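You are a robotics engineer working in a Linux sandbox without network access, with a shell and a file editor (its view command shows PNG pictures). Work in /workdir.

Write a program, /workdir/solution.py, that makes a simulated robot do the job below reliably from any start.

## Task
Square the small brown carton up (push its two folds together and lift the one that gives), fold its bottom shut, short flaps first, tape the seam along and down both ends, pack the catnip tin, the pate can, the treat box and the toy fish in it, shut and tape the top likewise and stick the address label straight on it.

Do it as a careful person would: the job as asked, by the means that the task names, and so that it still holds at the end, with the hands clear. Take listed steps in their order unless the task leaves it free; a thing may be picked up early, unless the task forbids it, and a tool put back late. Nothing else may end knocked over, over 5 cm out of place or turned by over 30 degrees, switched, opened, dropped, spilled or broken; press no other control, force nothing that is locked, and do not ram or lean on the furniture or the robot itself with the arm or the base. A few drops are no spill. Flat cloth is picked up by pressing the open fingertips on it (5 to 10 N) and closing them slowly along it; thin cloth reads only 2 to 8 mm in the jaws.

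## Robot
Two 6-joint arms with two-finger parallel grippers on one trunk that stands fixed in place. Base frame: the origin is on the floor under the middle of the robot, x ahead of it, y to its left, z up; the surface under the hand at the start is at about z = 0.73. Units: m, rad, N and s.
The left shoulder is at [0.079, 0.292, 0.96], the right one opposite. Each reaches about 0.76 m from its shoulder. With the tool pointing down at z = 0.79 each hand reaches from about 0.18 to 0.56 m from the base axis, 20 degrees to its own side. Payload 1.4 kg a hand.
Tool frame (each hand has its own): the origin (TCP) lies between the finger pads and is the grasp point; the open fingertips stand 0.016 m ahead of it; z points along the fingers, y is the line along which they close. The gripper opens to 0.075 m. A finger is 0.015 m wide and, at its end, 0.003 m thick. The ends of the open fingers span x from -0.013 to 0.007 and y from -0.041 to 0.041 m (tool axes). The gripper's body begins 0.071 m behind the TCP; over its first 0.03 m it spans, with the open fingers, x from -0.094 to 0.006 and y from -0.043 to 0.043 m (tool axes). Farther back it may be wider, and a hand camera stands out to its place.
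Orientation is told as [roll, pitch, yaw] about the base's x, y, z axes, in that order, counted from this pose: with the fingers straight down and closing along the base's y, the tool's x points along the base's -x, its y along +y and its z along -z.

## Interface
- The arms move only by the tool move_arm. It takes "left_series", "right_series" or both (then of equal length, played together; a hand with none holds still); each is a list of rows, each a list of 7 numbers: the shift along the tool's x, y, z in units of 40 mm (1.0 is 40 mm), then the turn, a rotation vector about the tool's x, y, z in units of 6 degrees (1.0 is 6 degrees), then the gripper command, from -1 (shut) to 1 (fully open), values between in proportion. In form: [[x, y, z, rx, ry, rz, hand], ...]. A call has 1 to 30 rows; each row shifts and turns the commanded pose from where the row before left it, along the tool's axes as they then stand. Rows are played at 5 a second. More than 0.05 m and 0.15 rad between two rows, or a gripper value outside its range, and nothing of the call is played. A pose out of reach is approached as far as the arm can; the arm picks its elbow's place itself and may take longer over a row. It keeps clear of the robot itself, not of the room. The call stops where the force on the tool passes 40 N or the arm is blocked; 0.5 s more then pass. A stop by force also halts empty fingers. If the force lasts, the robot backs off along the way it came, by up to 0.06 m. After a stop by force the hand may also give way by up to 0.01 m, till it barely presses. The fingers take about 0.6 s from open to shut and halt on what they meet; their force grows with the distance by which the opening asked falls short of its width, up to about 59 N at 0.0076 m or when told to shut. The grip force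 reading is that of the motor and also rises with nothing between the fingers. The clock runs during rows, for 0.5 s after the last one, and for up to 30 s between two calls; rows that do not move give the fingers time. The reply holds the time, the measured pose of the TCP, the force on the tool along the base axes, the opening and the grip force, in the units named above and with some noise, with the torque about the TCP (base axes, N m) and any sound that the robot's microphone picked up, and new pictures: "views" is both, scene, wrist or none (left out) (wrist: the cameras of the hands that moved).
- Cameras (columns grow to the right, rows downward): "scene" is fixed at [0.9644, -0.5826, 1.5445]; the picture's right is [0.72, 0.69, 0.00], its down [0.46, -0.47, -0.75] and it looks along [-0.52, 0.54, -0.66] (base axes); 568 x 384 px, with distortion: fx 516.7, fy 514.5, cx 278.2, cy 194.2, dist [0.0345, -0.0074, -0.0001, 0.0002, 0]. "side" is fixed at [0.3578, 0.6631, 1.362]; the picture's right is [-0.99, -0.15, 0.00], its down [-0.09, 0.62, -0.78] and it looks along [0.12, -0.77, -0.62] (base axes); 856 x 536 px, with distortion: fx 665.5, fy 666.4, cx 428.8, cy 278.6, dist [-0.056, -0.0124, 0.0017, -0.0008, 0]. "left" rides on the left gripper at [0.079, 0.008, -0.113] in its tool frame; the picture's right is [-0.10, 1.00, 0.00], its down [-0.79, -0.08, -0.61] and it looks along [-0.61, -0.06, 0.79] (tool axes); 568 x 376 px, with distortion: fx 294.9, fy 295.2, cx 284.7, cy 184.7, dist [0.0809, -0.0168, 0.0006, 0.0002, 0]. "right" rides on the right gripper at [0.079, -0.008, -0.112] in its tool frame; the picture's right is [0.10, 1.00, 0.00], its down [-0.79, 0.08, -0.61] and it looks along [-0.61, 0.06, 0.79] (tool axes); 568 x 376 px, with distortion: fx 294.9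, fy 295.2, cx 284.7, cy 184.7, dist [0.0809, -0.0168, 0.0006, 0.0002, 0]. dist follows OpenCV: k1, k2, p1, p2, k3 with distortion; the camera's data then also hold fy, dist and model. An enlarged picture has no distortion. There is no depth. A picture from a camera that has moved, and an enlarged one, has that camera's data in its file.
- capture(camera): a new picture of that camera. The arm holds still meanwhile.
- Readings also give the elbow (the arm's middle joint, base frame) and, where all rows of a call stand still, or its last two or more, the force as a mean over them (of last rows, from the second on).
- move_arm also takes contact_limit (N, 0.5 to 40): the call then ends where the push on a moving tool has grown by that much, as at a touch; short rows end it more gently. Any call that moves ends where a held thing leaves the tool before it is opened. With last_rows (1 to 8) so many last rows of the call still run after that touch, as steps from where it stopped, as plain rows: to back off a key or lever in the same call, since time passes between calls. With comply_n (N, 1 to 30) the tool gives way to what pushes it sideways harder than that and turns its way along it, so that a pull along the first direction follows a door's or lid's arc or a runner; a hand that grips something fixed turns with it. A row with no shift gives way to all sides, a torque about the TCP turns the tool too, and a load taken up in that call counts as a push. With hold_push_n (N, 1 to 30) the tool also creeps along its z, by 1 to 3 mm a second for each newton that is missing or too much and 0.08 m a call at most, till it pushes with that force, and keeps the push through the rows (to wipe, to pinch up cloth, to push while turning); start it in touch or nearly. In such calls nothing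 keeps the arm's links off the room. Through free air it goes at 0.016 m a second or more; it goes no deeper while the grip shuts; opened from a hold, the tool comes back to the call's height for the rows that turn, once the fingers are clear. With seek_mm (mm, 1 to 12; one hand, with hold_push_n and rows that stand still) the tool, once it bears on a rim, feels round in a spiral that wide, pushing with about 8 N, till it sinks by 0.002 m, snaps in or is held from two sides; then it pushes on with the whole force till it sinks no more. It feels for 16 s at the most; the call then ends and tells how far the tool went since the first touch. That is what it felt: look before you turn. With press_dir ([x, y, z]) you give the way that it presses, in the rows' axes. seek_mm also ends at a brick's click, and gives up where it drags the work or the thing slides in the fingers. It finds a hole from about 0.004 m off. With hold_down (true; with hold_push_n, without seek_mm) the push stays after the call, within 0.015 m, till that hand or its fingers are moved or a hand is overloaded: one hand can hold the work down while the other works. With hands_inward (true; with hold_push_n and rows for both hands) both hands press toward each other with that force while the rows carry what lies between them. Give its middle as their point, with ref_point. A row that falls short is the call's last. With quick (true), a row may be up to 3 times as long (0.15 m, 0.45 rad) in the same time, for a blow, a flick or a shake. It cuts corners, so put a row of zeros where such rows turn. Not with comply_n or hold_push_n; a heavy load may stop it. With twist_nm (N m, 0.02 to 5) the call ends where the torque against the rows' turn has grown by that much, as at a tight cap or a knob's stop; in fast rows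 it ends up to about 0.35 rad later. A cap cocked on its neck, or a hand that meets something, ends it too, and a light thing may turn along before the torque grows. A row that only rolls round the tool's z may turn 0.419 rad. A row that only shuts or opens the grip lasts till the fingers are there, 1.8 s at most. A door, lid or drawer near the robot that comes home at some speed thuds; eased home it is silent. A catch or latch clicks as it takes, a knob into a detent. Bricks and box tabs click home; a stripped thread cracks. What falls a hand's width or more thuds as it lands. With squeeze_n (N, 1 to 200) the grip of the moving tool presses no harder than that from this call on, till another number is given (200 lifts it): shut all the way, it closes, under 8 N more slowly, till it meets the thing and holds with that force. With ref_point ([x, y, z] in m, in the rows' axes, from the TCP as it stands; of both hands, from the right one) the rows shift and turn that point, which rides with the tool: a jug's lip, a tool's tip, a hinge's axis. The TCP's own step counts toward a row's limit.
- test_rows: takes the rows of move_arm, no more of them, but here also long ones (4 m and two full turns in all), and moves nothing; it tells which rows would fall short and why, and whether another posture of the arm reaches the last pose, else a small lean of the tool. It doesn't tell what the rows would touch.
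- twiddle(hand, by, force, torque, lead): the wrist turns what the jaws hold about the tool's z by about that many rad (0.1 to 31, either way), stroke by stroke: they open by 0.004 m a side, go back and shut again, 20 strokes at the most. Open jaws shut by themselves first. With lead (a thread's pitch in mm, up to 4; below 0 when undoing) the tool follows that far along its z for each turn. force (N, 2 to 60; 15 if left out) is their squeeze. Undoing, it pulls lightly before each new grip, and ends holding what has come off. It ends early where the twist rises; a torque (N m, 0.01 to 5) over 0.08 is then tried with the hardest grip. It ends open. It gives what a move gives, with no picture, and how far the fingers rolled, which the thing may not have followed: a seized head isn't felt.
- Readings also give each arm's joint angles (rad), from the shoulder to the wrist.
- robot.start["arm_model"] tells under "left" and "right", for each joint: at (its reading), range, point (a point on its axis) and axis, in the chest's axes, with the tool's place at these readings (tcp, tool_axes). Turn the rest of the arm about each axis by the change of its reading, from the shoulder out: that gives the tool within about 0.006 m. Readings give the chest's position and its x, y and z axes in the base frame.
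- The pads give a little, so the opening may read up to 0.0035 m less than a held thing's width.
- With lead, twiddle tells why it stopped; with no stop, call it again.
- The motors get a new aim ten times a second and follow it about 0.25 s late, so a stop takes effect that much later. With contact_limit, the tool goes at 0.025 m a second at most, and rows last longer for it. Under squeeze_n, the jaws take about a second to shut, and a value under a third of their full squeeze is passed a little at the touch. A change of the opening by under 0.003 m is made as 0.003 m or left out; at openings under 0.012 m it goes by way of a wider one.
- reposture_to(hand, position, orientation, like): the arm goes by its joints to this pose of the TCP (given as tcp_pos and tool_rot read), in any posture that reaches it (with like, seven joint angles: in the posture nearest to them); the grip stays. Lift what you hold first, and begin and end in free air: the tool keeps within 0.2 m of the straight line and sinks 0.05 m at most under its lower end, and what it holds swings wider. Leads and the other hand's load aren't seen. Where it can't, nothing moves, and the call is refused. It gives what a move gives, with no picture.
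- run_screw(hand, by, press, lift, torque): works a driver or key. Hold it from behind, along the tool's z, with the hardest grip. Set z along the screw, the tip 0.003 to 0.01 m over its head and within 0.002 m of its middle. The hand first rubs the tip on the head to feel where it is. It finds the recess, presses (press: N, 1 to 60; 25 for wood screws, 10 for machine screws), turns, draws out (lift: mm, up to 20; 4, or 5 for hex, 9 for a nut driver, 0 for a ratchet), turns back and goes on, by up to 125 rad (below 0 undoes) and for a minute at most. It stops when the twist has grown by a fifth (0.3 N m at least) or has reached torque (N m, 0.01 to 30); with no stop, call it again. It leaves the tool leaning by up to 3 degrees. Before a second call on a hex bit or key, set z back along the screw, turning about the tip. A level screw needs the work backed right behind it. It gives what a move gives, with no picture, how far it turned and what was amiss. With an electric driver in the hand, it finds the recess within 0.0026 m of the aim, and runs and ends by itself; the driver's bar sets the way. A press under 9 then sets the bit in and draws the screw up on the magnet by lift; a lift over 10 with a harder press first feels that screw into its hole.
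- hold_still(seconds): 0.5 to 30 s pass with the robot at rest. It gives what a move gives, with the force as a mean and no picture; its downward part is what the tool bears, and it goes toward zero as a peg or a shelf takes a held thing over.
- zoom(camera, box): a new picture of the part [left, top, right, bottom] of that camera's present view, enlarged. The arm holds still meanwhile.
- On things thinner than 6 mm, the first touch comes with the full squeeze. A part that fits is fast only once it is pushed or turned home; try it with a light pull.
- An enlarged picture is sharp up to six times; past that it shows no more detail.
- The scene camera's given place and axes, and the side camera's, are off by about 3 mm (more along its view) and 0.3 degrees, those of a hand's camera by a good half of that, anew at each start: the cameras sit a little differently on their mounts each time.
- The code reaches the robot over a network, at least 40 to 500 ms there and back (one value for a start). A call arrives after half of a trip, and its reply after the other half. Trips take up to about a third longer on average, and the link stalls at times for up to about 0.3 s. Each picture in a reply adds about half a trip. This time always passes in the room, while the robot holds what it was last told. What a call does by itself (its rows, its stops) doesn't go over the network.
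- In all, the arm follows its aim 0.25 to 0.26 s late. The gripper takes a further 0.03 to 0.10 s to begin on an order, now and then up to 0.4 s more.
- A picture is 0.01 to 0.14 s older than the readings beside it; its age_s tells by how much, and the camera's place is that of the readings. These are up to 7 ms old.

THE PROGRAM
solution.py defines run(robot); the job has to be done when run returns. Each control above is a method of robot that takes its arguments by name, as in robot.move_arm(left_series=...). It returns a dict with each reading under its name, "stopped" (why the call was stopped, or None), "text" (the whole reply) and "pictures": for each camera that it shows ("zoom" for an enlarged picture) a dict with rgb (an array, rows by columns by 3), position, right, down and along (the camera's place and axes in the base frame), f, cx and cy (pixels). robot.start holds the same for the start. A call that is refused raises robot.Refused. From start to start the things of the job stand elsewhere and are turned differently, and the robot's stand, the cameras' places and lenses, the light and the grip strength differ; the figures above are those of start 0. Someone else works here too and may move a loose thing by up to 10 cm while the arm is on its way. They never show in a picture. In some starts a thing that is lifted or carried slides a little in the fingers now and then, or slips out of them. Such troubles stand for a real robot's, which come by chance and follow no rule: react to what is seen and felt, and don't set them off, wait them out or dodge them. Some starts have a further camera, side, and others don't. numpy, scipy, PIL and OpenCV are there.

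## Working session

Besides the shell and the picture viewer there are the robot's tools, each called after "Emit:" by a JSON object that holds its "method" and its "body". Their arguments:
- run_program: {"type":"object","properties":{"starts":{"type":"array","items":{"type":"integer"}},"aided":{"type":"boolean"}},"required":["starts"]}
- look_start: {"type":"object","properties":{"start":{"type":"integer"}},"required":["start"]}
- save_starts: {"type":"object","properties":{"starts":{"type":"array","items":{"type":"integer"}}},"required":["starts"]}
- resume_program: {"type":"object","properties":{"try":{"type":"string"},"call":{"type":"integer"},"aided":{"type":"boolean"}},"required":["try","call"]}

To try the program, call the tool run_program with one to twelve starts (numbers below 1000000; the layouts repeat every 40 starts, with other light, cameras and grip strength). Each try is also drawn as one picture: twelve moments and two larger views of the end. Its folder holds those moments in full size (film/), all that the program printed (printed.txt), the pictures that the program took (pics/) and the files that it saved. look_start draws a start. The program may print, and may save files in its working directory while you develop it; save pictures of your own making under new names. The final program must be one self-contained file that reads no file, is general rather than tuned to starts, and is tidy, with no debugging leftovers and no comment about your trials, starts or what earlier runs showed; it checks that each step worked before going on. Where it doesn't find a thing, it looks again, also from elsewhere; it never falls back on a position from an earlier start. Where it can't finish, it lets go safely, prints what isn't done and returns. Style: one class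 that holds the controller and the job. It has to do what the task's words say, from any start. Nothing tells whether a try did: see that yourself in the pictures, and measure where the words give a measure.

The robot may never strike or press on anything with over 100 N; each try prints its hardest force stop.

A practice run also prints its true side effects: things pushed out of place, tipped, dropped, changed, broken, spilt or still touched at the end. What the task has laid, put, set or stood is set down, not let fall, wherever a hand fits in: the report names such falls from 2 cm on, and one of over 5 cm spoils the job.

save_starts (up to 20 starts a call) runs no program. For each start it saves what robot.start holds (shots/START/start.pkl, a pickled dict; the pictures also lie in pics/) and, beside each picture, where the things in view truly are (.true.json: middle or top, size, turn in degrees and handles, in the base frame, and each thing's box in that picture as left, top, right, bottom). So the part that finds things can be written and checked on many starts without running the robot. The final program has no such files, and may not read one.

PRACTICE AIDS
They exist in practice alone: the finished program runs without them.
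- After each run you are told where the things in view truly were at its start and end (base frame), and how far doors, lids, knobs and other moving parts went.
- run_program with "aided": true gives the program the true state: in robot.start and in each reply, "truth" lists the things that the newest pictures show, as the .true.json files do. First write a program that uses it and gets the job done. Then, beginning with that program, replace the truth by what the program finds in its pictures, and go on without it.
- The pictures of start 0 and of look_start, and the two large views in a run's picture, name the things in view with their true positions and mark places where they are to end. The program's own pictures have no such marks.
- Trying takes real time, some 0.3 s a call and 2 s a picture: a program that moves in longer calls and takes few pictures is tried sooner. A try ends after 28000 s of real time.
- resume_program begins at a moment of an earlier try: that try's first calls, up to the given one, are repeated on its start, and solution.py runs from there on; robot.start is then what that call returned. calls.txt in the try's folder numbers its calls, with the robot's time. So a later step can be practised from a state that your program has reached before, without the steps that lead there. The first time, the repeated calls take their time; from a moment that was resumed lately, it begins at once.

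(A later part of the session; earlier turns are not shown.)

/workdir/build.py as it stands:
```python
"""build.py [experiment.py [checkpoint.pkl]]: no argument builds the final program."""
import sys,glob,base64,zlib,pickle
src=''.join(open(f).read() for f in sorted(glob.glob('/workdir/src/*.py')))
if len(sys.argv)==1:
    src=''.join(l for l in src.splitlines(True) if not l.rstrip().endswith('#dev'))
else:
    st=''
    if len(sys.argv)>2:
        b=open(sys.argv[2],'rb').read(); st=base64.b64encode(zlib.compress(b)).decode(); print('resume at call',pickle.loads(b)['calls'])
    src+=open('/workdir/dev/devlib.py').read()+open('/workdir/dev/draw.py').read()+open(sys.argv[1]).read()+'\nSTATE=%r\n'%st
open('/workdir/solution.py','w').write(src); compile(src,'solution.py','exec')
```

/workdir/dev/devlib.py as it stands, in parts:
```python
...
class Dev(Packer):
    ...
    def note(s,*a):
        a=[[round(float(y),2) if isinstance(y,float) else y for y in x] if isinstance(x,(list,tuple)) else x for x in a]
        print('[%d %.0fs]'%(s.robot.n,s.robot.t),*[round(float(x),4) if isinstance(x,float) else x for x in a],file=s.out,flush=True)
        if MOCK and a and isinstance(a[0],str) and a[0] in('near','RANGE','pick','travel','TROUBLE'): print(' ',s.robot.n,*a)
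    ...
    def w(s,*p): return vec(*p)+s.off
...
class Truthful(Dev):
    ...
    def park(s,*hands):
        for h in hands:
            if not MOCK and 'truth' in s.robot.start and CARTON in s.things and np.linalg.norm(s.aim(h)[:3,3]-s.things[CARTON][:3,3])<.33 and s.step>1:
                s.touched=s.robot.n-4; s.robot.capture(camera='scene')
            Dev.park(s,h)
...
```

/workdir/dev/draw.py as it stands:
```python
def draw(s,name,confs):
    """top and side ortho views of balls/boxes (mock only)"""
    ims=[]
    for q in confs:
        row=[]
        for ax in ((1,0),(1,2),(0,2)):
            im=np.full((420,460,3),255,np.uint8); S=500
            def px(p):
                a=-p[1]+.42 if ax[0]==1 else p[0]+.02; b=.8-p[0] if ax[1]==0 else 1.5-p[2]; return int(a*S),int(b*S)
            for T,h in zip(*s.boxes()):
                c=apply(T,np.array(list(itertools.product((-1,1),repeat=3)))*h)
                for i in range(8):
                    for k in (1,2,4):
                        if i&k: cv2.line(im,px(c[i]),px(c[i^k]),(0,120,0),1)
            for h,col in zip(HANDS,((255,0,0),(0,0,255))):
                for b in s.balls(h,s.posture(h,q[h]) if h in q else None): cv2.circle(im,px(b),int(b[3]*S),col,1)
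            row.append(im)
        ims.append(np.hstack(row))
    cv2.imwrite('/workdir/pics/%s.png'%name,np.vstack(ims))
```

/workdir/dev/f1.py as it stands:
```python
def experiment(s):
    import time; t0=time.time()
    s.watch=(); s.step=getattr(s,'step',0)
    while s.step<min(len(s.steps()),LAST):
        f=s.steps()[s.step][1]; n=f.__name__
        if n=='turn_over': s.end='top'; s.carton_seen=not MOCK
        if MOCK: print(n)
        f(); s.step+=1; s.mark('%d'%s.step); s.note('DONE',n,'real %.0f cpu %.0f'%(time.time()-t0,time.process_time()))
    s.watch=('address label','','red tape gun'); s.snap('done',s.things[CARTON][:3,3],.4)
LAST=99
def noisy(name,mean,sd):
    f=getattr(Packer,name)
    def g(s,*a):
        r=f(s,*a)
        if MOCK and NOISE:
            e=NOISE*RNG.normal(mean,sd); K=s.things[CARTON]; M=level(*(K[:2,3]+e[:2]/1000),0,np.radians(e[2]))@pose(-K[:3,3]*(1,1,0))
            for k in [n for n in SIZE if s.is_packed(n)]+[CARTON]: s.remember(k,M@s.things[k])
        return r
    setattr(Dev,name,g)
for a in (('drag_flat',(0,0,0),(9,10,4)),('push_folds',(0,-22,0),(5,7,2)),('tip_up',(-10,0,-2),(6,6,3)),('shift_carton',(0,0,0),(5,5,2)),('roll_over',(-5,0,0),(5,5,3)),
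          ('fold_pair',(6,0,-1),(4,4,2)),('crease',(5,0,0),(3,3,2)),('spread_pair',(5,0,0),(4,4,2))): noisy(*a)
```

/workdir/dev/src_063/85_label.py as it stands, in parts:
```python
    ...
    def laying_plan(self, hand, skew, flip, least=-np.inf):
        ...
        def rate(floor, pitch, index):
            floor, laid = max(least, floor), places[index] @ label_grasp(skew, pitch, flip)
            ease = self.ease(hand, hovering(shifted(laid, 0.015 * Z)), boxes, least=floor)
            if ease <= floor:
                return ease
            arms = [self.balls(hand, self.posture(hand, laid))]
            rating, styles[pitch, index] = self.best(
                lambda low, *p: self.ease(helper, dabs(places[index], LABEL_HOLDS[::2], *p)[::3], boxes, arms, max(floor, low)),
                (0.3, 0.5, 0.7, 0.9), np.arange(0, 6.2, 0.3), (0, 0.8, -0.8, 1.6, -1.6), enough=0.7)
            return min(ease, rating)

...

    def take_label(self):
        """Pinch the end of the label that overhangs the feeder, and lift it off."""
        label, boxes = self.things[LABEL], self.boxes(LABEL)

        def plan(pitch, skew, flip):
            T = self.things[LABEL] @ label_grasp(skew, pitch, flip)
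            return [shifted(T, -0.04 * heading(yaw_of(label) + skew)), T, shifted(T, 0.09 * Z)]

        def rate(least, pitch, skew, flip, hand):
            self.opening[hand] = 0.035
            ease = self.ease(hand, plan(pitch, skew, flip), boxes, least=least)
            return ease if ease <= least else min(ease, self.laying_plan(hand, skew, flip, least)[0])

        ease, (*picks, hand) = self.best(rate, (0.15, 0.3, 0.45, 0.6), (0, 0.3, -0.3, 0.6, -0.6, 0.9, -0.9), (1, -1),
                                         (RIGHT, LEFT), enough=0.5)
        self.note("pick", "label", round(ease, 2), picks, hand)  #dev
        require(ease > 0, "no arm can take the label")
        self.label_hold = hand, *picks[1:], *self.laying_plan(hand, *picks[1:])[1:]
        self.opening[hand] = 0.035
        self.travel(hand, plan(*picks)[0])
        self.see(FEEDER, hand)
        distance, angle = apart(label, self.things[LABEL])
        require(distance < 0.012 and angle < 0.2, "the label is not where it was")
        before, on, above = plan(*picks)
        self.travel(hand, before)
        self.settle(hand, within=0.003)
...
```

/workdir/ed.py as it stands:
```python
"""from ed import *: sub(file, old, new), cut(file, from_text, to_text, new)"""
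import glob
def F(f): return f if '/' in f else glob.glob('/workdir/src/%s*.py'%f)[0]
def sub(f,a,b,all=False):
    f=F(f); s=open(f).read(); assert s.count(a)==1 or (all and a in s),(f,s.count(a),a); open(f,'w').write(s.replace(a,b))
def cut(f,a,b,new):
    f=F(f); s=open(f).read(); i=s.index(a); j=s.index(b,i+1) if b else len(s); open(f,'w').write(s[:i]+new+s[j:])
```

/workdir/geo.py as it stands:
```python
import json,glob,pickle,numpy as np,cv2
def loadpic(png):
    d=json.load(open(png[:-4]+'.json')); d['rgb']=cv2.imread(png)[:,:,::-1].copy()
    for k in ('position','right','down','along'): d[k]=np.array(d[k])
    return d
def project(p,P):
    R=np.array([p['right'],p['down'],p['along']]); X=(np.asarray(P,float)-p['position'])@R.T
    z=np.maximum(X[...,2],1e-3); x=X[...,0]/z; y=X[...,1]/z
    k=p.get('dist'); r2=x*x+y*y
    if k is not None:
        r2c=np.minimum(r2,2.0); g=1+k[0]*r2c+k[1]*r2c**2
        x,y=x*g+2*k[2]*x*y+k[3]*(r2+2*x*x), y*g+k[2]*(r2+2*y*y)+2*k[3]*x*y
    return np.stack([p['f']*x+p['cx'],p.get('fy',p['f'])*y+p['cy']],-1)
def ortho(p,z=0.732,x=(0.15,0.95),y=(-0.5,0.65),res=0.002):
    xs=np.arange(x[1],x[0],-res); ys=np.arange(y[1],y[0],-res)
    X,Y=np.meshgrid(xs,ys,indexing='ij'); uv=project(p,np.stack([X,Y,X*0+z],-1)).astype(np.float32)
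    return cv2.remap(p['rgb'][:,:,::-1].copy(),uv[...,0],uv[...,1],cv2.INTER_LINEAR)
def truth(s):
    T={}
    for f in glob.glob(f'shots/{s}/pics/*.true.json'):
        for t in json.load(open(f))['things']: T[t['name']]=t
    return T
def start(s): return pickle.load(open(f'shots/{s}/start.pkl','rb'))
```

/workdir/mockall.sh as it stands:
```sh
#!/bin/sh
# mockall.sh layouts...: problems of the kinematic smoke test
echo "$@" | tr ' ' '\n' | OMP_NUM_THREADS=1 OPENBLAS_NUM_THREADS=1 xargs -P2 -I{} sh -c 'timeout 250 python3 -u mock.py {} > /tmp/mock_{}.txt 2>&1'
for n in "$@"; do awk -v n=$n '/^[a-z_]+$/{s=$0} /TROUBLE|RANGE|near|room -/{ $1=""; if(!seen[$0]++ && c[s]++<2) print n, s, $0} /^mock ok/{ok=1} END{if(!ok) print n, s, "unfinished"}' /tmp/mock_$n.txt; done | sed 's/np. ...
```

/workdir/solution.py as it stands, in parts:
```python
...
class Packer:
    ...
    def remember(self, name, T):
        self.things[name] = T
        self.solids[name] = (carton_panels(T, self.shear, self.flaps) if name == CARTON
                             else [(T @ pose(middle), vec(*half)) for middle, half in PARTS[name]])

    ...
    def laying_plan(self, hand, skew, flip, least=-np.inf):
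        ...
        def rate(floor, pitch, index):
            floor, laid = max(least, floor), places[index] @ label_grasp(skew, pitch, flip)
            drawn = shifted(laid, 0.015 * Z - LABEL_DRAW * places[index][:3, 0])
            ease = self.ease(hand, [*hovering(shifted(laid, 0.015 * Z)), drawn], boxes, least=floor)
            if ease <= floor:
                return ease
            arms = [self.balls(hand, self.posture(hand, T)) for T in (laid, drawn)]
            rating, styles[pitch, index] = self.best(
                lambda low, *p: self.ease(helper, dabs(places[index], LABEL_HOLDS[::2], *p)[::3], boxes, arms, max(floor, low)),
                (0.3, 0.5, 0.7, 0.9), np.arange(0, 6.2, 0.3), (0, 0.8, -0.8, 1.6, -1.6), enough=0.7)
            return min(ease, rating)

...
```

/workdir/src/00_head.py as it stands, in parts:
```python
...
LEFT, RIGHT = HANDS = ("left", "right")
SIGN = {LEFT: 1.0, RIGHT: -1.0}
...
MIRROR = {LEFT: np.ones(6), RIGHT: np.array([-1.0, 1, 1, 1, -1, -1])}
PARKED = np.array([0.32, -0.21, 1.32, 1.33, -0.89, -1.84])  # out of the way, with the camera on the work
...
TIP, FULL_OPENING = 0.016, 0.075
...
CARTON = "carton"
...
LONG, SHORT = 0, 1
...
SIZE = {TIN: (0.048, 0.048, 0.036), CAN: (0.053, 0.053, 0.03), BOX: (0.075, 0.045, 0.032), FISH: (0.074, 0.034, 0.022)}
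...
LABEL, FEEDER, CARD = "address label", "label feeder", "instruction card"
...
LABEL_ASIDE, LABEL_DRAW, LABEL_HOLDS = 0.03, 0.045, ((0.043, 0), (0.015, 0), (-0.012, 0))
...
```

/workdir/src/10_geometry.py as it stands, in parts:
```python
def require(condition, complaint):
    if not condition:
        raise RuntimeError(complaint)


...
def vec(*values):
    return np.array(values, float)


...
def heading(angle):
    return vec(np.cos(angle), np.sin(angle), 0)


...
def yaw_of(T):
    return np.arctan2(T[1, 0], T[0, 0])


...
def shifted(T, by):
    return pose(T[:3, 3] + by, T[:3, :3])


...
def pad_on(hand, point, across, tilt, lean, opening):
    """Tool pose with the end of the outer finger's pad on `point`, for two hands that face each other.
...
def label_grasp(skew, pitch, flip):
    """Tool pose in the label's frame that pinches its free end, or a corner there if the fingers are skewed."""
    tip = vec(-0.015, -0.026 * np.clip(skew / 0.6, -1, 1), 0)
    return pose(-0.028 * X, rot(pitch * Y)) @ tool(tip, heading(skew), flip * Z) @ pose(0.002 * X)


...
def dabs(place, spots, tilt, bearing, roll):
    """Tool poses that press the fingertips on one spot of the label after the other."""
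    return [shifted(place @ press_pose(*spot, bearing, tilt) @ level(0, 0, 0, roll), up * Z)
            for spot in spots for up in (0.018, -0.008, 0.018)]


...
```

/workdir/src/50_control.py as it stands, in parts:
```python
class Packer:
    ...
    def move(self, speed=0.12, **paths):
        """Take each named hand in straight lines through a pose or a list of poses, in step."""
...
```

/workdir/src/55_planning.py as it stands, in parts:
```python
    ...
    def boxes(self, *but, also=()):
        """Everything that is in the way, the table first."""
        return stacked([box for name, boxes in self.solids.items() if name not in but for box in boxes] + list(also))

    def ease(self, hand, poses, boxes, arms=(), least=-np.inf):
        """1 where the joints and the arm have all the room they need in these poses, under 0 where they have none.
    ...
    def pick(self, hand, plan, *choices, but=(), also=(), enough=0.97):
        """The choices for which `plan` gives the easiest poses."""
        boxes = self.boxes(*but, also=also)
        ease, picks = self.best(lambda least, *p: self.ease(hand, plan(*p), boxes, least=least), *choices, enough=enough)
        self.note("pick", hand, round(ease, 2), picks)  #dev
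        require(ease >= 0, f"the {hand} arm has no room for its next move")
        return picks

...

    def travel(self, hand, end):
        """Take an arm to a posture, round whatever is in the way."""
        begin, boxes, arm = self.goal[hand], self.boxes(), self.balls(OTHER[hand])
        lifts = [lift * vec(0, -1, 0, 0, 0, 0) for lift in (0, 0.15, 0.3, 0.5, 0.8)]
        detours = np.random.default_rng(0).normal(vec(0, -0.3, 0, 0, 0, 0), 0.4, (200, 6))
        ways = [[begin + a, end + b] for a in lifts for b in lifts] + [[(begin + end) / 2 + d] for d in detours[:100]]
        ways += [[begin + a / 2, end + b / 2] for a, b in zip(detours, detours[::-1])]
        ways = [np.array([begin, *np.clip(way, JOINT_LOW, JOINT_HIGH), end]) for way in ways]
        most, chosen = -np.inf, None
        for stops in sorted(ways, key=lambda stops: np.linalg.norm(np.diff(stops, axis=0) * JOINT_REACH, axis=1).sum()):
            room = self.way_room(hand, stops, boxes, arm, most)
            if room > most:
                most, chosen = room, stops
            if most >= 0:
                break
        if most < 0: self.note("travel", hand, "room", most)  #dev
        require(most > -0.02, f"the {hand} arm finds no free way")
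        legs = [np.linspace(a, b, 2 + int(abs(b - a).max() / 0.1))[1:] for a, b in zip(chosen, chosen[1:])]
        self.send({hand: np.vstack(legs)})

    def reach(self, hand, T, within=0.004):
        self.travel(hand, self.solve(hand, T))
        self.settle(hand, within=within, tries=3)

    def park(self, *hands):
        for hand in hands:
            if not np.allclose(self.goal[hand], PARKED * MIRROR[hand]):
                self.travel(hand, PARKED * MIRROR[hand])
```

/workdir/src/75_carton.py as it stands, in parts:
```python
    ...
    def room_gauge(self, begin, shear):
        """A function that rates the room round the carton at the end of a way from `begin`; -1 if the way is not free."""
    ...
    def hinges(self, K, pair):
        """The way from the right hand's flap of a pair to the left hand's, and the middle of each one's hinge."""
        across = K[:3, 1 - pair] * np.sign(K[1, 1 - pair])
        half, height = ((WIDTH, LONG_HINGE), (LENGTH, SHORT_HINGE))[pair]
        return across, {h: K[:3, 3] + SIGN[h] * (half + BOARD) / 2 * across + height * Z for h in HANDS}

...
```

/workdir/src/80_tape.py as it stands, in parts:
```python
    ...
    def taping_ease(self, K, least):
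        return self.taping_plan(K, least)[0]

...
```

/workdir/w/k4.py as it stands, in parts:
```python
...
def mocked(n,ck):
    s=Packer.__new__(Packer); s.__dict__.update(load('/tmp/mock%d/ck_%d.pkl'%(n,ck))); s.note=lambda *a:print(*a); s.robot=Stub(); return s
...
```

```bash
cd /workdir && grep -A8 "^fold_long" /tmp/mock_31.txt | cut -c1-120 | tail -12; cat > w/k5.py <<'EOF'
from w.k4 import *
s=mocked(31,14); K0=s.things[CARTON].copy(); label=s.things[LABEL]; print(yaw_of(K0))
for n in SIZE: del s.solids[n]
def plan(pitch, skew, flip):
    T = shifted(label @ label_grasp(skew, pitch, flip), -0.003 * Z)
    return [shifted(T, -0.04 * heading(yaw_of(label) + skew)), T, shifted(T, 0.09 * Z)]
for x in (.34,.38,.42):
  for y in (.04,.06,.08,.1,.12,.14):
    K=K0.copy(); K[:2,3]=x,y; s.remember(CARTON,K); boxes=s.boxes(LABEL); s.opening={h:.05 for h in HANDS}
    print(x,y,[round(float(max(s.ease(RIGHT,plan(p,sk,-1),boxes) for p in (.15,.3,.45,.6))),2) for sk in (0,.3,.6,.75,.9)],'tape %.2f'%s.taping_ease(K,-1),'room %.2f'%s.room_gauge(K,s.shear)(K))
EOF
./r w/k5.py
```

```text
  186 pick place 0.82 False [0.4  0.08] 0.4 now 0.82
  193 pick tape 0.82 [0.06, 0, 1.1, 0.95] [0, -0.06, 1.3, 0.95]
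--
fold_long_flaps
  425 pick place 0.88 False [0.38 0.06] 0.55 now -2.83
  425 pick shift 1 [1, 0.3, 'left', 6, -1]
  434 pick left 1 [0.75, 0.15]
  434 pick right 0.82 [0.75, 0.15]
  435 pick straddle left 1
tape_end
  464 pick place 0.88 False [0.38 0.06] 0.55 now 0.25
  464 pick shift 0.44 [1, 0, 'left', 4, 1]
0.5559745687658556
0.34 0.04 [-0.4, -0.67, -0.67, -0.57, -0.29] tape -0.14 room 1.03
0.34 0.06 [-0.46, -0.65, -0.61, -0.25, -0.29] tape -0.14 room 1.88
0.34 0.08 [-0.62, -0.68, -0.29, -0.17, 0.2] tape -0.14 room 2.75
0.34 0.1 [-0.66, -0.52, -0.29, 0.4, 0.21] tape -0.14 room 2.96
0.34 0.12 [-0.58, -0.59, 0.38, 0.95, 0.21] tape -0.18 room 2.96
0.34 0.14 [-0.58, -0.5, 0.97, 0.95, 0.21] tape -0.36 room 2.96
0.38 0.04 [-0.45, -0.63, -0.59, -0.54, -0.47] tape 1.00 room 0.05
0.38 0.06 [-0.47, -0.53, -0.56, -0.63, -0.23] tape 0.98 room 0.90
0.38 0.08 [-0.46, -0.54, -0.43, -0.25, 0.14] tape 0.70 room 1.66
0.38 0.1 [-0.66, -0.59, -0.29, 0.06, 0.21] tape 0.44 room 2.51
0.38 0.12 [-0.68, -0.59, -0.01, 0.78, 0.21] tape 0.21 room 3.37
0.38 0.14 [-0.37, -0.43, 0.9, 0.95, 0.21] tape 0.01 room 4.20
0.42 0.04 [-0.58, -0.66, -0.54, -0.58, -0.38] tape 0.13 room -0.09
0.42 0.06 [-0.57, -0.56, -0.35, -0.04, 0.21] tape 0.13 room -0.07
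0.42 0.08 [-0.69, -0.59, 0.36, 0.85, 0.21] tape 0.13 room 0.68
0.42 0.1 [-0.72, -0.38, 0.84, 0.95, 0.21] tape 0.13 room 1.46
0.42 0.12 [-0.42, -0.54, 0.97, 0.95, 0.21] tape 0.13 room 2.30
0.42 0.14 [-0.68, -0.21, 0.97, 0.95, 0.21] tape 0.13 room 2.83
```

```bash
cd /workdir && cat > /tmp/e.py <<'EOF'
from ed import *
sub('85','dabs(places[index], LABEL_HOLDS[::2], *p)[::3]','dabs(places[index], LABEL_HOLDS[::-2], *p)[1:4]')
sub('55','''    def travel(self, hand, end):
        """Take an arm to a posture, round whatever is in the way."""
''','''    def route(self, hand, end):
        """The shortest way of an arm to a posture round whatever is in the way: its spare room, and its stops."""
''')
sub('55','''            if most >= 0:
                break
        if most < 0: self.note("travel", hand, "room", most)  #dev
        require(most > -0.02, f"the {hand} arm finds no free way")
        legs = [np.linspace(a, b, 2 + int(abs(b - a).max() / 0.1))[1:] for a, b in zip(chosen, chosen[1:])]
''','''            if most >= 0:
                break
        return most, chosen

    def travel(self, hand, end):
        room, stops = self.route(hand, end)
        if room < 0: self.note("travel", hand, "room", room)  #dev
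        require(room > -0.02, f"the {hand} arm finds no free way")
        legs = [np.linspace(a, b, 2 + int(abs(b - a).max() / 0.1))[1:] for a, b in zip(stops, stops[1:])]
''')
cut('55','    def park(self, *hands):',None,'''    def park(self, *hands):
        """Take arms out of the way; one that is boxed in by the other goes second."""
        away = [hand for hand in hands if not np.allclose(self.goal[hand], PARKED * MIRROR[hand])]
        if len(away) == 2 and self.route(away[0], PARKED * MIRROR[away[0]])[0] < 0:
            away.sort(key=lambda hand: -self.route(hand, PARKED * MIRROR[hand])[0])
        for hand in away:
            self.travel(hand, PARKED * MIRROR[hand])
''')
sub('85','''        require(ease > 0, "no arm can take the label")
''','''        if ease < 0.2 and self.things[CARTON][1, 3] < 0.11:
            self.slide_aside(0.14 - self.things[CARTON][1, 3])
            raise RuntimeError("the carton stands in the way of the label")
        require(ease > 0, "no arm can take the label")
''')
sub('85','''    def take_label(self):
''','''    def slide_aside(self, by):
        """Clamp the closed carton by its long walls and slide it to the left."""
        across, hinge = self.hinges(self.things[CARTON], LONG)
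        stages = [(0.015, 0.03), (0.01, -0.018), (-0.005, -0.018)]

        def plan(hand, *style):
            return [pad_on(hand, hinge[hand] + SIGN[hand] * out * across + vec(0, aside, up), across, *style, FULL_OPENING)
                    for aside, order in ((0, 1), (by, -1)) for out, up in stages[::order]]

        self.opening = {h: FULL_OPENING for h in HANDS}
        ways = {h: plan(h, *self.pick(h, lambda *p: plan(h, *p), (0.75, 0.85), (0.2, 0.5, 0), but=(CARTON, *SIZE), enough=0.5))
                for h in HANDS}
        for hand in HANDS:
            self.reach(hand, ways[hand][0])
        for name in (CARTON, *SIZE):
            self.remember(name, shifted(self.things[name], by * Y))
        self.move(0.05, **ways)

    def take_label(self):
''')
EOF
./r /tmp/e.py && python3 build.py dev/f1.py && time NOISE=1 sh mockall.sh 3 25 31 26 17 0; grep -A12 -h "^stick_label" /tmp/mock_31.txt | cut -c1-150
```

```text
Still running in the background as job /tmp/bash_jobs.1000/2a97575b45f7 (pid 3196).
```

```bash
cd /workdir && cat /tmp/bash_jobs.1000/2a97575b45f7/stdout /tmp/bash_jobs.1000/2a97575b45f7/stderr; for n in 3 25 31 26 17 0; do echo == $n; tail -n 4 /tmp/mock_$n.txt | cut -c1-150; done; uptime
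```

```text
== 3
                             ^^^^^^^^^^^^^^^^^^^^^^^^^^^^^^^^^^
KeyError: 'too much trouble'

mock ok 525 calls 1200 s
== 25
                             ^^^^^^^^^^^^^^^^^^^^^^^^^^^^^^^^^^
KeyError: 'too much trouble'

mock ok 541 calls 1256 s
== 31
                             ^^^^^^^^^^^^^^^^^^^^^^^^^^^^^^^^^^
KeyError: 'too much trouble'

mock ok 551 calls 1288 s
== 26
                             ^^^^^^^^^^^^^^^^^^^^^^^^^^^^^^^^^^
KeyError: 'too much trouble'

mock ok 544 calls 1268 s
== 17
  504 pick label -0.16 [0.15, -0.3, 1] left
  504 TROUBLE no arm can take the label require < take_label < lay_label < achieve
  505 pick label -0.16 [0.15, -0.3, 1] left
  505 TROUBLE no arm can take the label require < take_label < lay_label < achieve
== 0
  512 pick right 1 [0.75, 0.2]
  515 TROUBLE the carton stands in the way of the label take_label < lay_label < achieve
  518 pick label -0.16 [0.15, -0.3, 1] left
  518 TROUBLE no arm can take the label require < take_label < lay_label < achieve
 21:05:43 up 45 min,  0 users,  load average: 1.98, 2.00, 1.58
```

```bash
cd /workdir && kill -- -$(cat /tmp/bash_jobs.1000/2a97575b45f7/pid); pkill -f mock.py; cat > /tmp/e.py <<'EOF'
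from ed import *
sub('85','dabs(places[index], LABEL_HOLDS[::-2], *p)[1:4]','dabs(places[index], LABEL_HOLDS[::2], *p)[::3]')
sub('85','for T in (laid, drawn)]','for T in (laid, shifted(laid, 0.018 * Z), drawn)]')
EOF
./r /tmp/e.py; python3 build.py dev/f1.py
```

```text
(no output)
```

```bash
cd /workdir && grep -c "shifted(laid, 0.018" solution.py; time NOISE=1 sh mockall.sh 3 25 31 26 17 0; grep -A12 -h "^stick_label" /tmp/mock_31.txt | cut -c1-150;  grep -h "pick label" /tmp/mock_{3,25,26,17,0}.txt
```

```text
1
3 stick_label  travel left room -0.012607278804216745
25 stick_label  near {'arms': 1}
25 stick_label  travel left room -0.013289346322712704
31 stick_label  TROUBLE the carton stands in the way of the label take_label < lay_label < achieve
31 stick_label  near {'arms': -2}
26 stick_label  near {'arms': -1}
17 stick_label  near {'arms': 0}
0 stick_label  near {'arms': 1}
stick_label
  539 pick label -0.04 [0.15, 0.6, 1] left
  539 pick left 1 [0.75, 0.2]
  539 pick right 0.62 [0.75, 0.2]
  542 TROUBLE the carton stands in the way of the label take_label < lay_label < achieve
  545 pick label 0.77 [0.45, 0.6, -1] right
  553 pick lay 0.45 [0.393 0.115 0.837] [0.3, 0.0, 0.8]
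  560 near {'arms': -2}
mock ok 578 calls 1371 s
  513 pick label 0.81 [0.45, 0, 1] left
  529 pick label 0.56 [0.15, 0, 1] left
  537 pick label 0.74 [0.3, 0, -1] right
  498 pick label 0.79 [0.3, 0, -1] right
  512 pick label 0.6 [0.15, 0.9, 1] right
real	1m53.302s
user	3m18.695s
sys	0m0.682s
```

```bash
cd /workdir && cp -r src dev/src_065 && df -h /workdir | tail -1 && du -sh runs
```

```text
/dev/vda        252G  3.1G   79G   4% /
380M	runs
```

Emit:
{"method": "run_program", "body": {"starts": [41,42,43,47,50,55,71,11,25,29,33,35], "aided": true}}

```text
start 41: the program ran to its end; ended at 1845 s after 758 calls; force stops 1, the hardest at 40 N; side effects: none; picture: runs/065_start41/film.png
truly, at the start (base frame, m): small brown carton middle [0.414, 0.193, 0.734], turned -65.0 degrees; catnip tin middle [0.577, -0.064, 0.75], turned 78.0 degrees; small brown carton inside top [0.373, 0.174, 0.81], turned -65.0 degrees; pate can middle [0.325, -0.091, 0.747], turned -22.0 degrees; treat box middle [0.442, -0.146, 0.748], turned 96.0 degrees; toy fish middle [0.295, -0.218, 0.743], turned -39.0 degrees; address label middle [0.565, -0.2, 0.807], turned -79.0 degrees; small brown carton left bottom flap middle [0.324, 0.185, 0.74], turned to 0.0 degrees (shut 90.0, open 0.0); small brown carton left wall middle [0.401, 0.22, 0.74], turned to 2.0 degrees (shut 90.0, open 0.0); small brown carton front bottom flap middle [0.333, 0.156, 0.734], turned to 0.0 degrees (shut 90.0, open 0.0); small brown carton left top flap middle [0.478, 0.255, 0.74], turned to 0.0 degrees (shut 90.0, open 0.0); small brown carton front top flap middle [0.494, 0.23, 0.734], turned to 0.0 degrees (shut 90.0, open 0.0); small brown carton back bottom flap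 middle [0.396, 0.019, 0.743], turned to 0.0 degrees (shut 90.0, open 0.0); small brown carton back wall middle [0.476, 0.056, 0.743], turned to 178.0 degrees (shut 90.0, open 0.0); red tape gun middle [0.43, 0.4, 0.761], turned 5.0 degrees; small brown carton back top flap middle [0.557, 0.094, 0.743], turned to 0.0 degrees (shut 90.0, open 0.0)
truly, at the end (base frame, m): small brown carton middle [0.443, -0.017, 0.784], turned -156.0 degrees; catnip tin middle [0.445, 0.035, 0.756], turned 40.0 degrees; pate can middle [0.399, 0.009, 0.754], turned -174.0 degrees; treat box middle [0.406, 0.09, 0.754], turned -66.0 degrees; toy fish middle [0.338, 0.056, 0.75], turned 24.0 degrees; address label middle [0.565, -0.2, 0.807], turned -79.0 degrees; small brown carton back top flap middle [0.387, 0.094, 0.859], turned to 50.7 degrees (shut 90.0, open 0.0)
truly, parts that move: small brown carton left bottom flap turns from 90 (shut) to 0 (open) degrees: 0 at the start, 0 to 159.3 on the way, 89.7 at the end; small brown carton left wall turns from 90 (shut) to 0 (open) degrees: 2 at the start, 2 to 135 on the way, 87.8 at the end; small brown carton front bottom flap turns from 90 (shut) to 0 (open) degrees: 0 at the start, -2.7 to 90.5 on the way, 90 at the end; small brown carton left top flap turns from 90 (shut) to 0 (open) degrees: 0 at the start, -61.9 to 160.9 on the way, 97 at the end; small brown carton front top flap turns from 90 (shut) to 0 (open) degrees: 0 at the start, -60.1 to 90.5 on the way, 46.5 at the end; small brown carton back bottom flap turns from 90 (shut) to 0 (open) degrees: 0 at the start, -12.6 to 90.6 on the way, 90 at the end; small brown carton back wall turns from 90 (shut) to 0 (open) degrees: 178 at the start, 45 to 178 on the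 way, 92.2 at the end; small brown carton back top flap turns from 90 (shut) to 0 (open) degrees: 0 at the start, -61.9 to 87.1 on the way, 50.7 at the end

start 42: the program ran to its end; ended at 2163 s after 869 calls; force stops 0; side effects: none; picture: runs/065_start42/film.png
truly, at the start (base frame, m): small brown carton middle [0.445, 0.078, 0.734], turned -99.0 degrees; catnip tin middle [0.372, -0.208, 0.75], turned -87.0 degrees; small brown carton inside top [0.401, 0.085, 0.81], turned -99.0 degrees; pate can middle [0.292, -0.332, 0.747], turned 6.0 degrees; treat box middle [0.445, -0.271, 0.748], turned 17.0 degrees; toy fish middle [0.374, -0.374, 0.743], turned -131.0 degrees; address label middle [0.592, -0.35, 0.807], turned -67.0 degrees; small brown carton back bottom flap middle [0.333, -0.056, 0.743], turned to 0.0 degrees (shut 90.0, open 0.0); small brown carton front bottom flap middle [0.357, 0.092, 0.734], turned to 0.0 degrees (shut 90.0, open 0.0); small brown carton left bottom flap middle [0.366, 0.121, 0.74], turned to 0.0 degrees (shut 90.0, open 0.0); small brown carton right bottom flap middle [0.333, -0.086, 0.736], turned to -0.0 degrees (shut 90.0, open 0.0); small brown carton back wall middle [0.421, -0.07, 0.743], turned to 178.0 degrees (shut 90.0, open 0.0); small brown carton left wall middle [0.45, 0.108, 0.74], turned to 2.0 degrees (shut 90.0, open 0.0); small brown carton right wall middle [0.416, -0.1, 0.736], turned to 2.0 degrees (shut 90.0, open 0.0); small brown carton right top flap middle [0.5, -0.113, 0.736], turned to -0.0 degrees (shut 90.0, open 0.0); label feeder middle [0.616, -0.34, 0.769], turned -67.0 degrees
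truly, at the end (base frame, m): small brown carton middle [0.44, -0.015, 0.784], turned -156.0 degrees; catnip tin middle [0.444, 0.035, 0.756], turned -118.0 degrees; small brown carton inside top [0.409, 0.055, 0.74], turned -156.0 degrees; pate can middle [0.396, 0.014, 0.754], turned 174.0 degrees; treat box middle [0.402, 0.092, 0.754], turned -66.0 degrees; toy fish middle [0.335, 0.06, 0.75], turned -155.0 degrees; address label middle [0.42, 0.022, 0.837], turned -67.0 degrees
truly, parts that move: small brown carton back bottom flap turns from 90 (shut) to 0 (open) degrees: 0 at the start, -16.5 to 90.6 on the way, 90 at the end; small brown carton front bottom flap turns from 90 (shut) to 0 (open) degrees: 0 at the start, -1.8 to 90.6 on the way, 90 at the end; small brown carton left bottom flap turns from 90 (shut) to 0 (open) degrees: 0 at the start, 0 to 162.5 on the way, 89.7 at the end; small brown carton right bottom flap turns from 90 (shut) to 0 (open) degrees: -0 at the start, -0 to 162.1 on the way, 89.7 at the end; small brown carton back wall turns from 90 (shut) to 0 (open) degrees: 178 at the start, 45 to 178 on the way, 91.9 at the end; small brown carton left wall turns from 90 (shut) to 0 (open) degrees: 2 at the start, 2 to 135 on the way, 88.1 at the end; small brown carton right wall turns from 90 (shut) to 0 (open) degrees: 2 at the start, 2 to 91.4 on the way, 88.1 at the end; small brown carton right top flap turns from 90 (shut) to 0 (open) degrees: -0 at the start, -61.1 to 156.1 on the way, 94.4 at the end

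start 43: the program ran to its end; ended at 1726 s after 798 calls; force stops 0; side effects: none; picture: runs/065_start43/film.png
truly, at the start (base frame, m): small brown carton middle [0.465, 0.194, 0.734], turned -53.0 degrees; catnip tin middle [0.339, -0.003, 0.75], turned 161.0 degrees; small brown carton inside top [0.429, 0.167, 0.81], turned -53.0 degrees; pate can middle [0.265, -0.176, 0.747], turned -85.0 degrees; treat box middle [0.436, -0.09, 0.748], turned -20.0 degrees; toy fish middle [0.292, -0.073, 0.743], turned 175.0 degrees; address label middle [0.565, -0.157, 0.807], turned -119.0 degrees; small brown carton left bottom flap middle [0.379, 0.167, 0.74], turned to 0.0 degrees (shut 90.0, open 0.0); small brown carton left wall middle [0.447, 0.218, 0.74], turned to 2.0 degrees (shut 90.0, open 0.0); small brown carton front bottom flap middle [0.394, 0.141, 0.734], turned to 0.0 degrees (shut 90.0, open 0.0); small brown carton back bottom flap middle [0.483, 0.021, 0.743], turned to 0.0 degrees (shut 90.0, open 0.0); small brown carton right bottom flap middle [0.504, -0.001, 0.736], turned to -0.0 degrees (shut 90.0, open 0.0); small brown carton left top flap middle [0.515, 0.269, 0.74], turned to 0.0 degrees (shut 90.0, open 0.0); label feeder middle [0.588, -0.17, 0.769], turned -119.0 degrees; small brown carton front top flap middle [0.537, 0.247, 0.734], turned to 0.0 degrees (shut 90.0, open 0.0); red tape gun middle [0.396, 0.45, 0.761], turned 5.0 degrees
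truly, at the end (base frame, m): small brown carton middle [0.447, -0.013, 0.784], turned -157.0 degrees; catnip tin middle [0.448, 0.033, 0.756], turned 127.0 degrees; pate can middle [0.399, 0.015, 0.754], turned 80.0 degrees; treat box middle [0.41, 0.093, 0.754], turned 115.0 degrees; toy fish middle [0.343, 0.06, 0.75], turned -155.0 degrees; address label middle [0.424, 0.029, 0.837], turned -65.0 degrees
truly, parts that move: small brown carton left bottom flap turns from 90 (shut) to 0 (open) degrees: 0 at the start, 0 to 160.9 on the way, 89.7 at the end; small brown carton left wall turns from 90 (shut) to 0 (open) degrees: 2 at the start, 2 to 135 on the way, 87.4 at the end; small brown carton front bottom flap turns from 90 (shut) to 0 (open) degrees: 0 at the start, -5.7 to 90.5 on the way, 90 at the end; small brown carton back bottom flap turns from 90 (shut) to 0 (open) degrees: 0 at the start, -17 to 90.5 on the way, 90 at the end; small brown carton right bottom flap turns from 90 (shut) to 0 (open) degrees: -0 at the start, -0.1 to 160.1 on the way, 89.7 at the end; small brown carton left top flap turns from 90 (shut) to 0 (open) degrees: 0 at the start, -61.3 to 159.7 on the way, 96 at the end; small brown carton front top flap turns from 90 (shut) to 0 (open) degrees: 0 at the start, -59.6 to 90.5 on the way, 90.4 at the end; small brown carton back wall turns from 90 (shut) to 0 (open) degrees: 178 at the start, 45 to 178 on the way, 92.6 at the end

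start 47: the program ran to its end; ended at 1745 s after 775 calls; force stops 0; side effects: none; picture: runs/065_start47/film.png
truly, at the start (base frame, m): small brown carton middle [0.429, 0.033, 0.734], turned -12.0 degrees; catnip tin middle [0.664, -0.195, 0.75], turned -89.0 degrees; small brown carton inside top [0.421, -0.011, 0.81], turned -12.0 degrees; pate can middle [0.366, -0.325, 0.747], turned 42.0 degrees; treat box middle [0.486, -0.217, 0.748], turned -116.0 degrees; toy fish middle [0.499, -0.367, 0.743], turned -90.0 degrees; address label middle [0.618, -0.302, 0.807], turned -99.0 degrees; small brown carton left wall middle [0.4, 0.039, 0.74], turned to 2.0 degrees (shut 90.0, open 0.0); small brown carton left bottom flap middle [0.383, -0.044, 0.74], turned to 0.0 degrees (shut 90.0, open 0.0); small brown carton front bottom flap middle [0.412, -0.054, 0.734], turned to 0.0 degrees (shut 90.0, open 0.0); small brown carton left top flap middle [0.417, 0.122, 0.74], turned to 0.0 degrees (shut 90.0, open 0.0); small brown carton front top flap middle [0.447, 0.12, 0.734], turned to 0.0 degrees (shut 90.0, open 0.0); small brown carton back wall middle [0.576, 0.003, 0.743], turned to 178.0 degrees (shut 90.0, open 0.0); small brown carton back bottom flap middle [0.559, -0.084, 0.743], turned to 0.0 degrees (shut 90.0, open 0.0); small brown carton back top flap middle [0.594, 0.09, 0.743], turned to 0.0 degrees (shut 90.0, open 0.0); small brown carton right wall middle [0.606, -0.003, 0.736], turned to 2.0 degrees (shut 90.0, open 0.0)
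truly, at the end (base frame, m): small brown carton middle [0.451, -0.02, 0.784], turned -156.0 degrees; catnip tin middle [0.454, 0.03, 0.757], turned -102.0 degrees; small brown carton inside top [0.42, 0.05, 0.74], turned -156.0 degrees; pate can middle [0.407, 0.009, 0.754], turned -150.0 degrees; treat box middle [0.416, 0.087, 0.754], turned -63.0 degrees; toy fish middle [0.348, 0.053, 0.75], turned 23.0 degrees; address label middle [0.426, 0.021, 0.837], turned -66.0 degrees
truly, parts that move: small brown carton left wall turns from 90 (shut) to 0 (open) degrees: 2 at the start, 2 to 109.2 on the way, 87.4 at the end; small brown carton left bottom flap turns from 90 (shut) to 0 (open) degrees: 0 at the start, 0 to 159.4 on the way, 89.7 at the end; small brown carton front bottom flap turns from 90 (shut) to 0 (open) degrees: 0 at the start, -1.2 to 90.5 on the way, 90 at the end; small brown carton left top flap turns from 90 (shut) to 0 (open) degrees: 0 at the start, -61.7 to 161.8 on the way, 97.7 at the end; small brown carton front top flap turns from 90 (shut) to 0 (open) degrees: 0 at the start, -60.2 to 90.5 on the way, 90.4 at the end; small brown carton back wall turns from 90 (shut) to 0 (open) degrees: 178 at the start, 45 to 178 on the way, 92.6 at the end; small brown carton back bottom flap turns from 90 (shut) to 0 (open) degrees: 0 at the start, -17.2 to 90.5 on the way, 90 at the end; small brown carton back top flap turns from 90 (shut) to 0 (open) degrees: 0 at the start, -61.5 to 90.5 on the way, 90.4 at the end

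start 50: the program ran to its end; ended at 1760 s after 798 calls; force stops 0; side effects: none; picture: runs/065_start50/film.png
truly, at the start (base frame, m): small brown carton middle [0.483, 0.185, 0.734], turned -106.0 degrees; catnip tin middle [0.403, -0.113, 0.75], turned 77.0 degrees; small brown carton inside top [0.44, 0.197, 0.81], turned -106.0 degrees; pate can middle [0.391, -0.215, 0.747], turned 114.0 degrees; treat box middle [0.67, 0.013, 0.748], turned -162.0 degrees; toy fish middle [0.302, -0.079, 0.743], turned -103.0 degrees; address label middle [0.64, -0.14, 0.807], turned -84.0 degrees; small brown carton back bottom flap middle [0.355, 0.066, 0.743], turned to 0.0 degrees (shut 90.0, open 0.0); small brown carton front bottom flap middle [0.398, 0.21, 0.734], turned to 0.0 degrees (shut 90.0, open 0.0); small brown carton left bottom flap middle [0.41, 0.238, 0.74], turned to 0.0 degrees (shut 90.0, open 0.0); small brown carton back wall middle [0.441, 0.041, 0.743], turned to 178.0 degrees (shut 90.0, open 0.0); small brown carton left wall middle [0.491, 0.214, 0.74], turned to 2.0 degrees (shut 90.0, open 0.0); small brown carton back top flap middle [0.526, 0.016, 0.743], turned to 0.0 degrees (shut 90.0, open 0.0); small brown carton right top flap middle [0.514, -0.012, 0.736], turned to -0.0 degrees (shut 90.0, open 0.0); small brown carton front top flap middle [0.568, 0.16, 0.734], turned to 0.0 degrees (shut 90.0, open 0.0); small brown carton left top flap middle [0.573, 0.19, 0.74], turned to 0.0 degrees (shut 90.0, open 0.0)
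truly, at the end (base frame, m): small brown carton middle [0.452, -0.015, 0.784], turned -156.0 degrees; catnip tin middle [0.454, 0.037, 0.757], turned 41.0 degrees; small brown carton inside top [0.421, 0.055, 0.74], turned -156.0 degrees; pate can middle [0.409, 0.013, 0.754], turned -38.0 degrees; treat box middle [0.418, 0.092, 0.754], turned 114.0 degrees; toy fish middle [0.348, 0.065, 0.75], turned 23.0 degrees; address label middle [0.425, 0.027, 0.837], turned -65.0 degrees; small brown carton back top flap middle [0.4, 0.088, 0.835], turned to 90.4 degrees (shut 90.0, open 0.0)
truly, parts that move: small brown carton back bottom flap turns from 90 (shut) to 0 (open) degrees: 0 at the start, -16.7 to 90.5 on the way, 90 at the end; small brown carton front bottom flap turns from 90 (shut) to 0 (open) degrees: 0 at the start, -4.7 to 90.5 on the way, 90 at the end; small brown carton left bottom flap turns from 90 (shut) to 0 (open) degrees: 0 at the start, 0 to 159.3 on the way, 89.7 at the end; small brown carton back wall turns from 90 (shut) to 0 (open) degrees: 178 at the start, 45 to 178 on the way, 92.6 at the end; small brown carton left wall turns from 90 (shut) to 0 (open) degrees: 2 at the start, 2 to 135 on the way, 87.4 at the end; small brown carton back top flap turns from 90 (shut) to 0 (open) degrees: 0 at the start, -61.6 to 90.5 on the way, 90.4 at the end; small brown carton right top flap turns from 90 (shut) to 0 (open) degrees: -0 at the start, -61 to 160.3 on the way, 96.6 at the end; small brown carton front top flap turns from 90 (shut) to 0 (open) degrees: 0 at the start, -59.9 to 90.4 on the way, 90.4 at the end

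start 55: the program ran to its end; ended at 478 s after 222 calls; force stops 0; side effects: none; picture: runs/065_start55/film.png
truly, at the start (base frame, m): small brown carton middle [0.438, 0.265, 0.734], turned 172.0 degrees; catnip tin middle [0.25, -0.158, 0.75], turned 12.0 degrees; small brown carton inside top [0.444, 0.309, 0.81], turned 172.0 degrees; pate can middle [0.434, 0.088, 0.747], turned 86.0 degrees; treat box middle [0.351, -0.162, 0.748], turned 148.0 degrees; toy fish middle [0.236, -0.017, 0.743], turned -99.0 degrees; address label middle [0.49, -0.09, 0.807], turned -90.0 degrees; small brown carton back top flap middle [0.277, 0.197, 0.743], turned to 0.0 degrees (shut 90.0, open 0.0); small brown carton back wall middle [0.289, 0.285, 0.743], turned to 178.0 degrees (shut 90.0, open 0.0); small brown carton right top flap middle [0.248, 0.205, 0.736], turned to -0.0 degrees (shut 90.0, open 0.0); small brown carton front top flap middle [0.426, 0.177, 0.734], turned to 0.0 degrees (shut 90.0, open 0.0); small brown carton back bottom flap middle [0.301, 0.373, 0.743], turned to 0.0 degrees (shut 90.0, open 0.0); small brown carton left top flap middle [0.456, 0.176, 0.74], turned to 0.0 degrees (shut 90.0, open 0.0); small brown carton left wall middle [0.468, 0.261, 0.74], turned to 2.0 degrees (shut 90.0, open 0.0); small brown carton front bottom flap middle [0.45, 0.353, 0.734], turned to 0.0 degrees (shut 90.0, open 0.0); small brown carton left bottom flap middle [0.479, 0.345, 0.74], turned to 0.0 degrees (shut 90.0, open 0.0)
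truly, at the end (base frame, m): small brown carton middle [0.303, 0.114, 0.734], turned -89.0 degrees; catnip tin middle [0.356, -0.457, 0.748], turned 24.0 degrees; small brown carton inside top [0.258, 0.113, 0.81], turned -89.0 degrees; pate can middle [0.328, -0.55, 0.745], turned 171.0 degrees; treat box middle [0.268, -0.421, 0.746], turned 177.0 degrees; toy fish middle [0.389, -0.368, 0.741], turned 174.0 degrees; address label middle [0.49, -0.09, 0.807], turned -90.0 degrees; small brown carton back bottom flap middle [0.214, 0.098, 0.887], turned to 0.4 degrees (shut 90.0, open 0.0); small brown carton back wall middle [0.303, 0.1, 0.887], turned to 95.5 degrees (shut 90.0, open 0.0); small brown carton left bottom flap middle [0.216, 0.212, 0.811], turned to 0.3 degrees (shut 90.0, open 0.0); small brown carton right bottom flap middle [0.22, -0.002, 0.81], turned to -0.0 degrees (shut 90.0, open 0.0); small brown carton front bottom flap middle [0.214, 0.112, 0.734], turned to 0.0 degrees (shut 90.0, open 0.0); small brown carton left wall middle [0.301, 0.214, 0.811], turned to 84.5 degrees (shut 90.0, open 0.0); small brown carton right wall middle [0.305, 0.0, 0.81], turned to 84.5 degrees (shut 90.0, open 0.0); small brown carton back top flap middle [0.392, 0.102, 0.886], turned to 0.4 degrees (shut 90.0, open 0.0); small brown carton left top flap middle [0.386, 0.216, 0.811], turned to 0.2 degrees (shut 90.0, open 0.0)
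truly, parts that move: small brown carton back top flap turns from 90 (shut) to 0 (open) degrees: 0 at the start, 0 to 0.5 on the way, 0.4 at the end; small brown carton back wall turns from 90 (shut) to 0 (open) degrees: 178 at the start, 45 to 178 on the way, 95.5 at the end; small brown carton right top flap turns from 90 (shut) to 0 (open) degrees: -0 at the start, -0 to -0 on the way, -0 at the end; small brown carton front top flap turns from 90 (shut) to 0 (open) degrees: 0 at the start, 0 to 0.1 on the way, 0.1 at the end; small brown carton back bottom flap turns from 90 (shut) to 0 (open) degrees: 0 at the start, 0 to 0.5 on the way, 0.4 at the end; small brown carton left top flap turns from 90 (shut) to 0 (open) degrees: 0 at the start, 0 to 0.2 on the way, 0.2 at the end; small brown carton left wall turns from 90 (shut) to 0 (open) degrees: 2 at the start, 2 to 135 on the way, 84.5 at the end; small brown carton front bottom flap turns from 90 (shut) to 0 (open) degrees: 0 at the start, 0 to 0 on the way, 0 at the end

start 71: the program ran to its end; ended at 420 s after 199 calls; force stops 0; side effects: none; picture: runs/065_start71/film.png
truly, at the start (base frame, m): small brown carton middle [0.367, 0.299, 0.734], turned -87.0 degrees; catnip tin middle [0.222, 0.067, 0.75], turned -62.0 degrees; small brown carton inside top [0.322, 0.296, 0.81], turned -87.0 degrees; pate can middle [0.254, -0.126, 0.747], turned 167.0 degrees; treat box middle [0.324, -0.018, 0.748], turned 54.0 degrees; toy fish middle [0.358, -0.149, 0.743], turned 3.0 degrees; address label middle [0.483, -0.06, 0.807], turned -111.0 degrees; small brown carton front bottom flap middle [0.278, 0.294, 0.734], turned to 0.0 degrees (shut 90.0, open 0.0); small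 brown carton left bottom flap middle [0.28, 0.324, 0.74], turned to 0.0 degrees (shut 90.0, open 0.0); small brown carton left wall middle [0.365, 0.329, 0.74], turned to 2.0 degrees (shut 90.0, open 0.0); small brown carton back bottom flap middle [0.287, 0.144, 0.743], turned to 0.0 degrees (shut 90.0, open 0.0); small brown carton back wall middle [0.376, 0.149, 0.743], turned to 178.0 degrees (shut 90.0, open 0.0); small brown carton right bottom flap middle [0.293, 0.114, 0.736], turned to -0.0 degrees (shut 90.0, open 0.0); small brown carton right wall middle [0.378, 0.119, 0.736], turned to 2.0 degrees (shut 90.0, open 0.0); small brown carton left top flap middle [0.45, 0.334, 0.74], turned to 0.0 degrees (shut 90.0, open 0.0); small brown carton front top flap middle [0.456, 0.304, 0.734], turned to 0.0 degrees (shut 90.0, open 0.0)
truly, at the end (base frame, m): small brown carton middle [0.308, 0.144, 0.734], turned -89.0 degrees; catnip tin middle [0.446, -0.459, 0.748], turned -62.0 degrees; treat box middle [0.261, -0.454, 0.746], turned -3.0 degrees; toy fish middle [0.349, -0.367, 0.741], turned 1.0 degrees; address label middle [0.483, -0.06, 0.807], turned -111.0 degrees; small brown carton back bottom flap middle [0.219, 0.125, 0.886], turned to 0.0 degrees (shut 90.0, open 0.0); small brown carton back wall middle [0.308, 0.127, 0.886], turned to 96.5 degrees (shut 90.0, open 0.0); small brown carton right bottom flap middle [0.225, 0.027, 0.81], turned to -0.0 degrees (shut 90.0, open 0.0); small brown carton left bottom flap middle [0.221, 0.24, 0.81], turned to -0.0 degrees (shut 90.0, open 0.0); small brown carton front bottom flap middle [0.219, 0.142, 0.734], turned to 0.0 degrees (shut 90.0, open 0.0); small brown carton right wall middle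 [0.31, 0.029, 0.81], turned to 83.5 degrees (shut 90.0, open 0.0); small brown carton left wall middle [0.306, 0.242, 0.81], turned to 83.5 degrees (shut 90.0, open 0.0); small brown carton back top flap middle [0.397, 0.129, 0.886], turned to 0.0 degrees (shut 90.0, open 0.0); small brown carton right top flap middle [0.395, 0.031, 0.81], turned to -0.0 degrees (shut 90.0, open 0.0); small brown carton left top flap middle [0.391, 0.244, 0.81], turned to -0.0 degrees (shut 90.0, open 0.0); small brown carton front top flap middle [0.397, 0.146, 0.734], turned to 0.0 degrees (shut 90.0, open 0.0)
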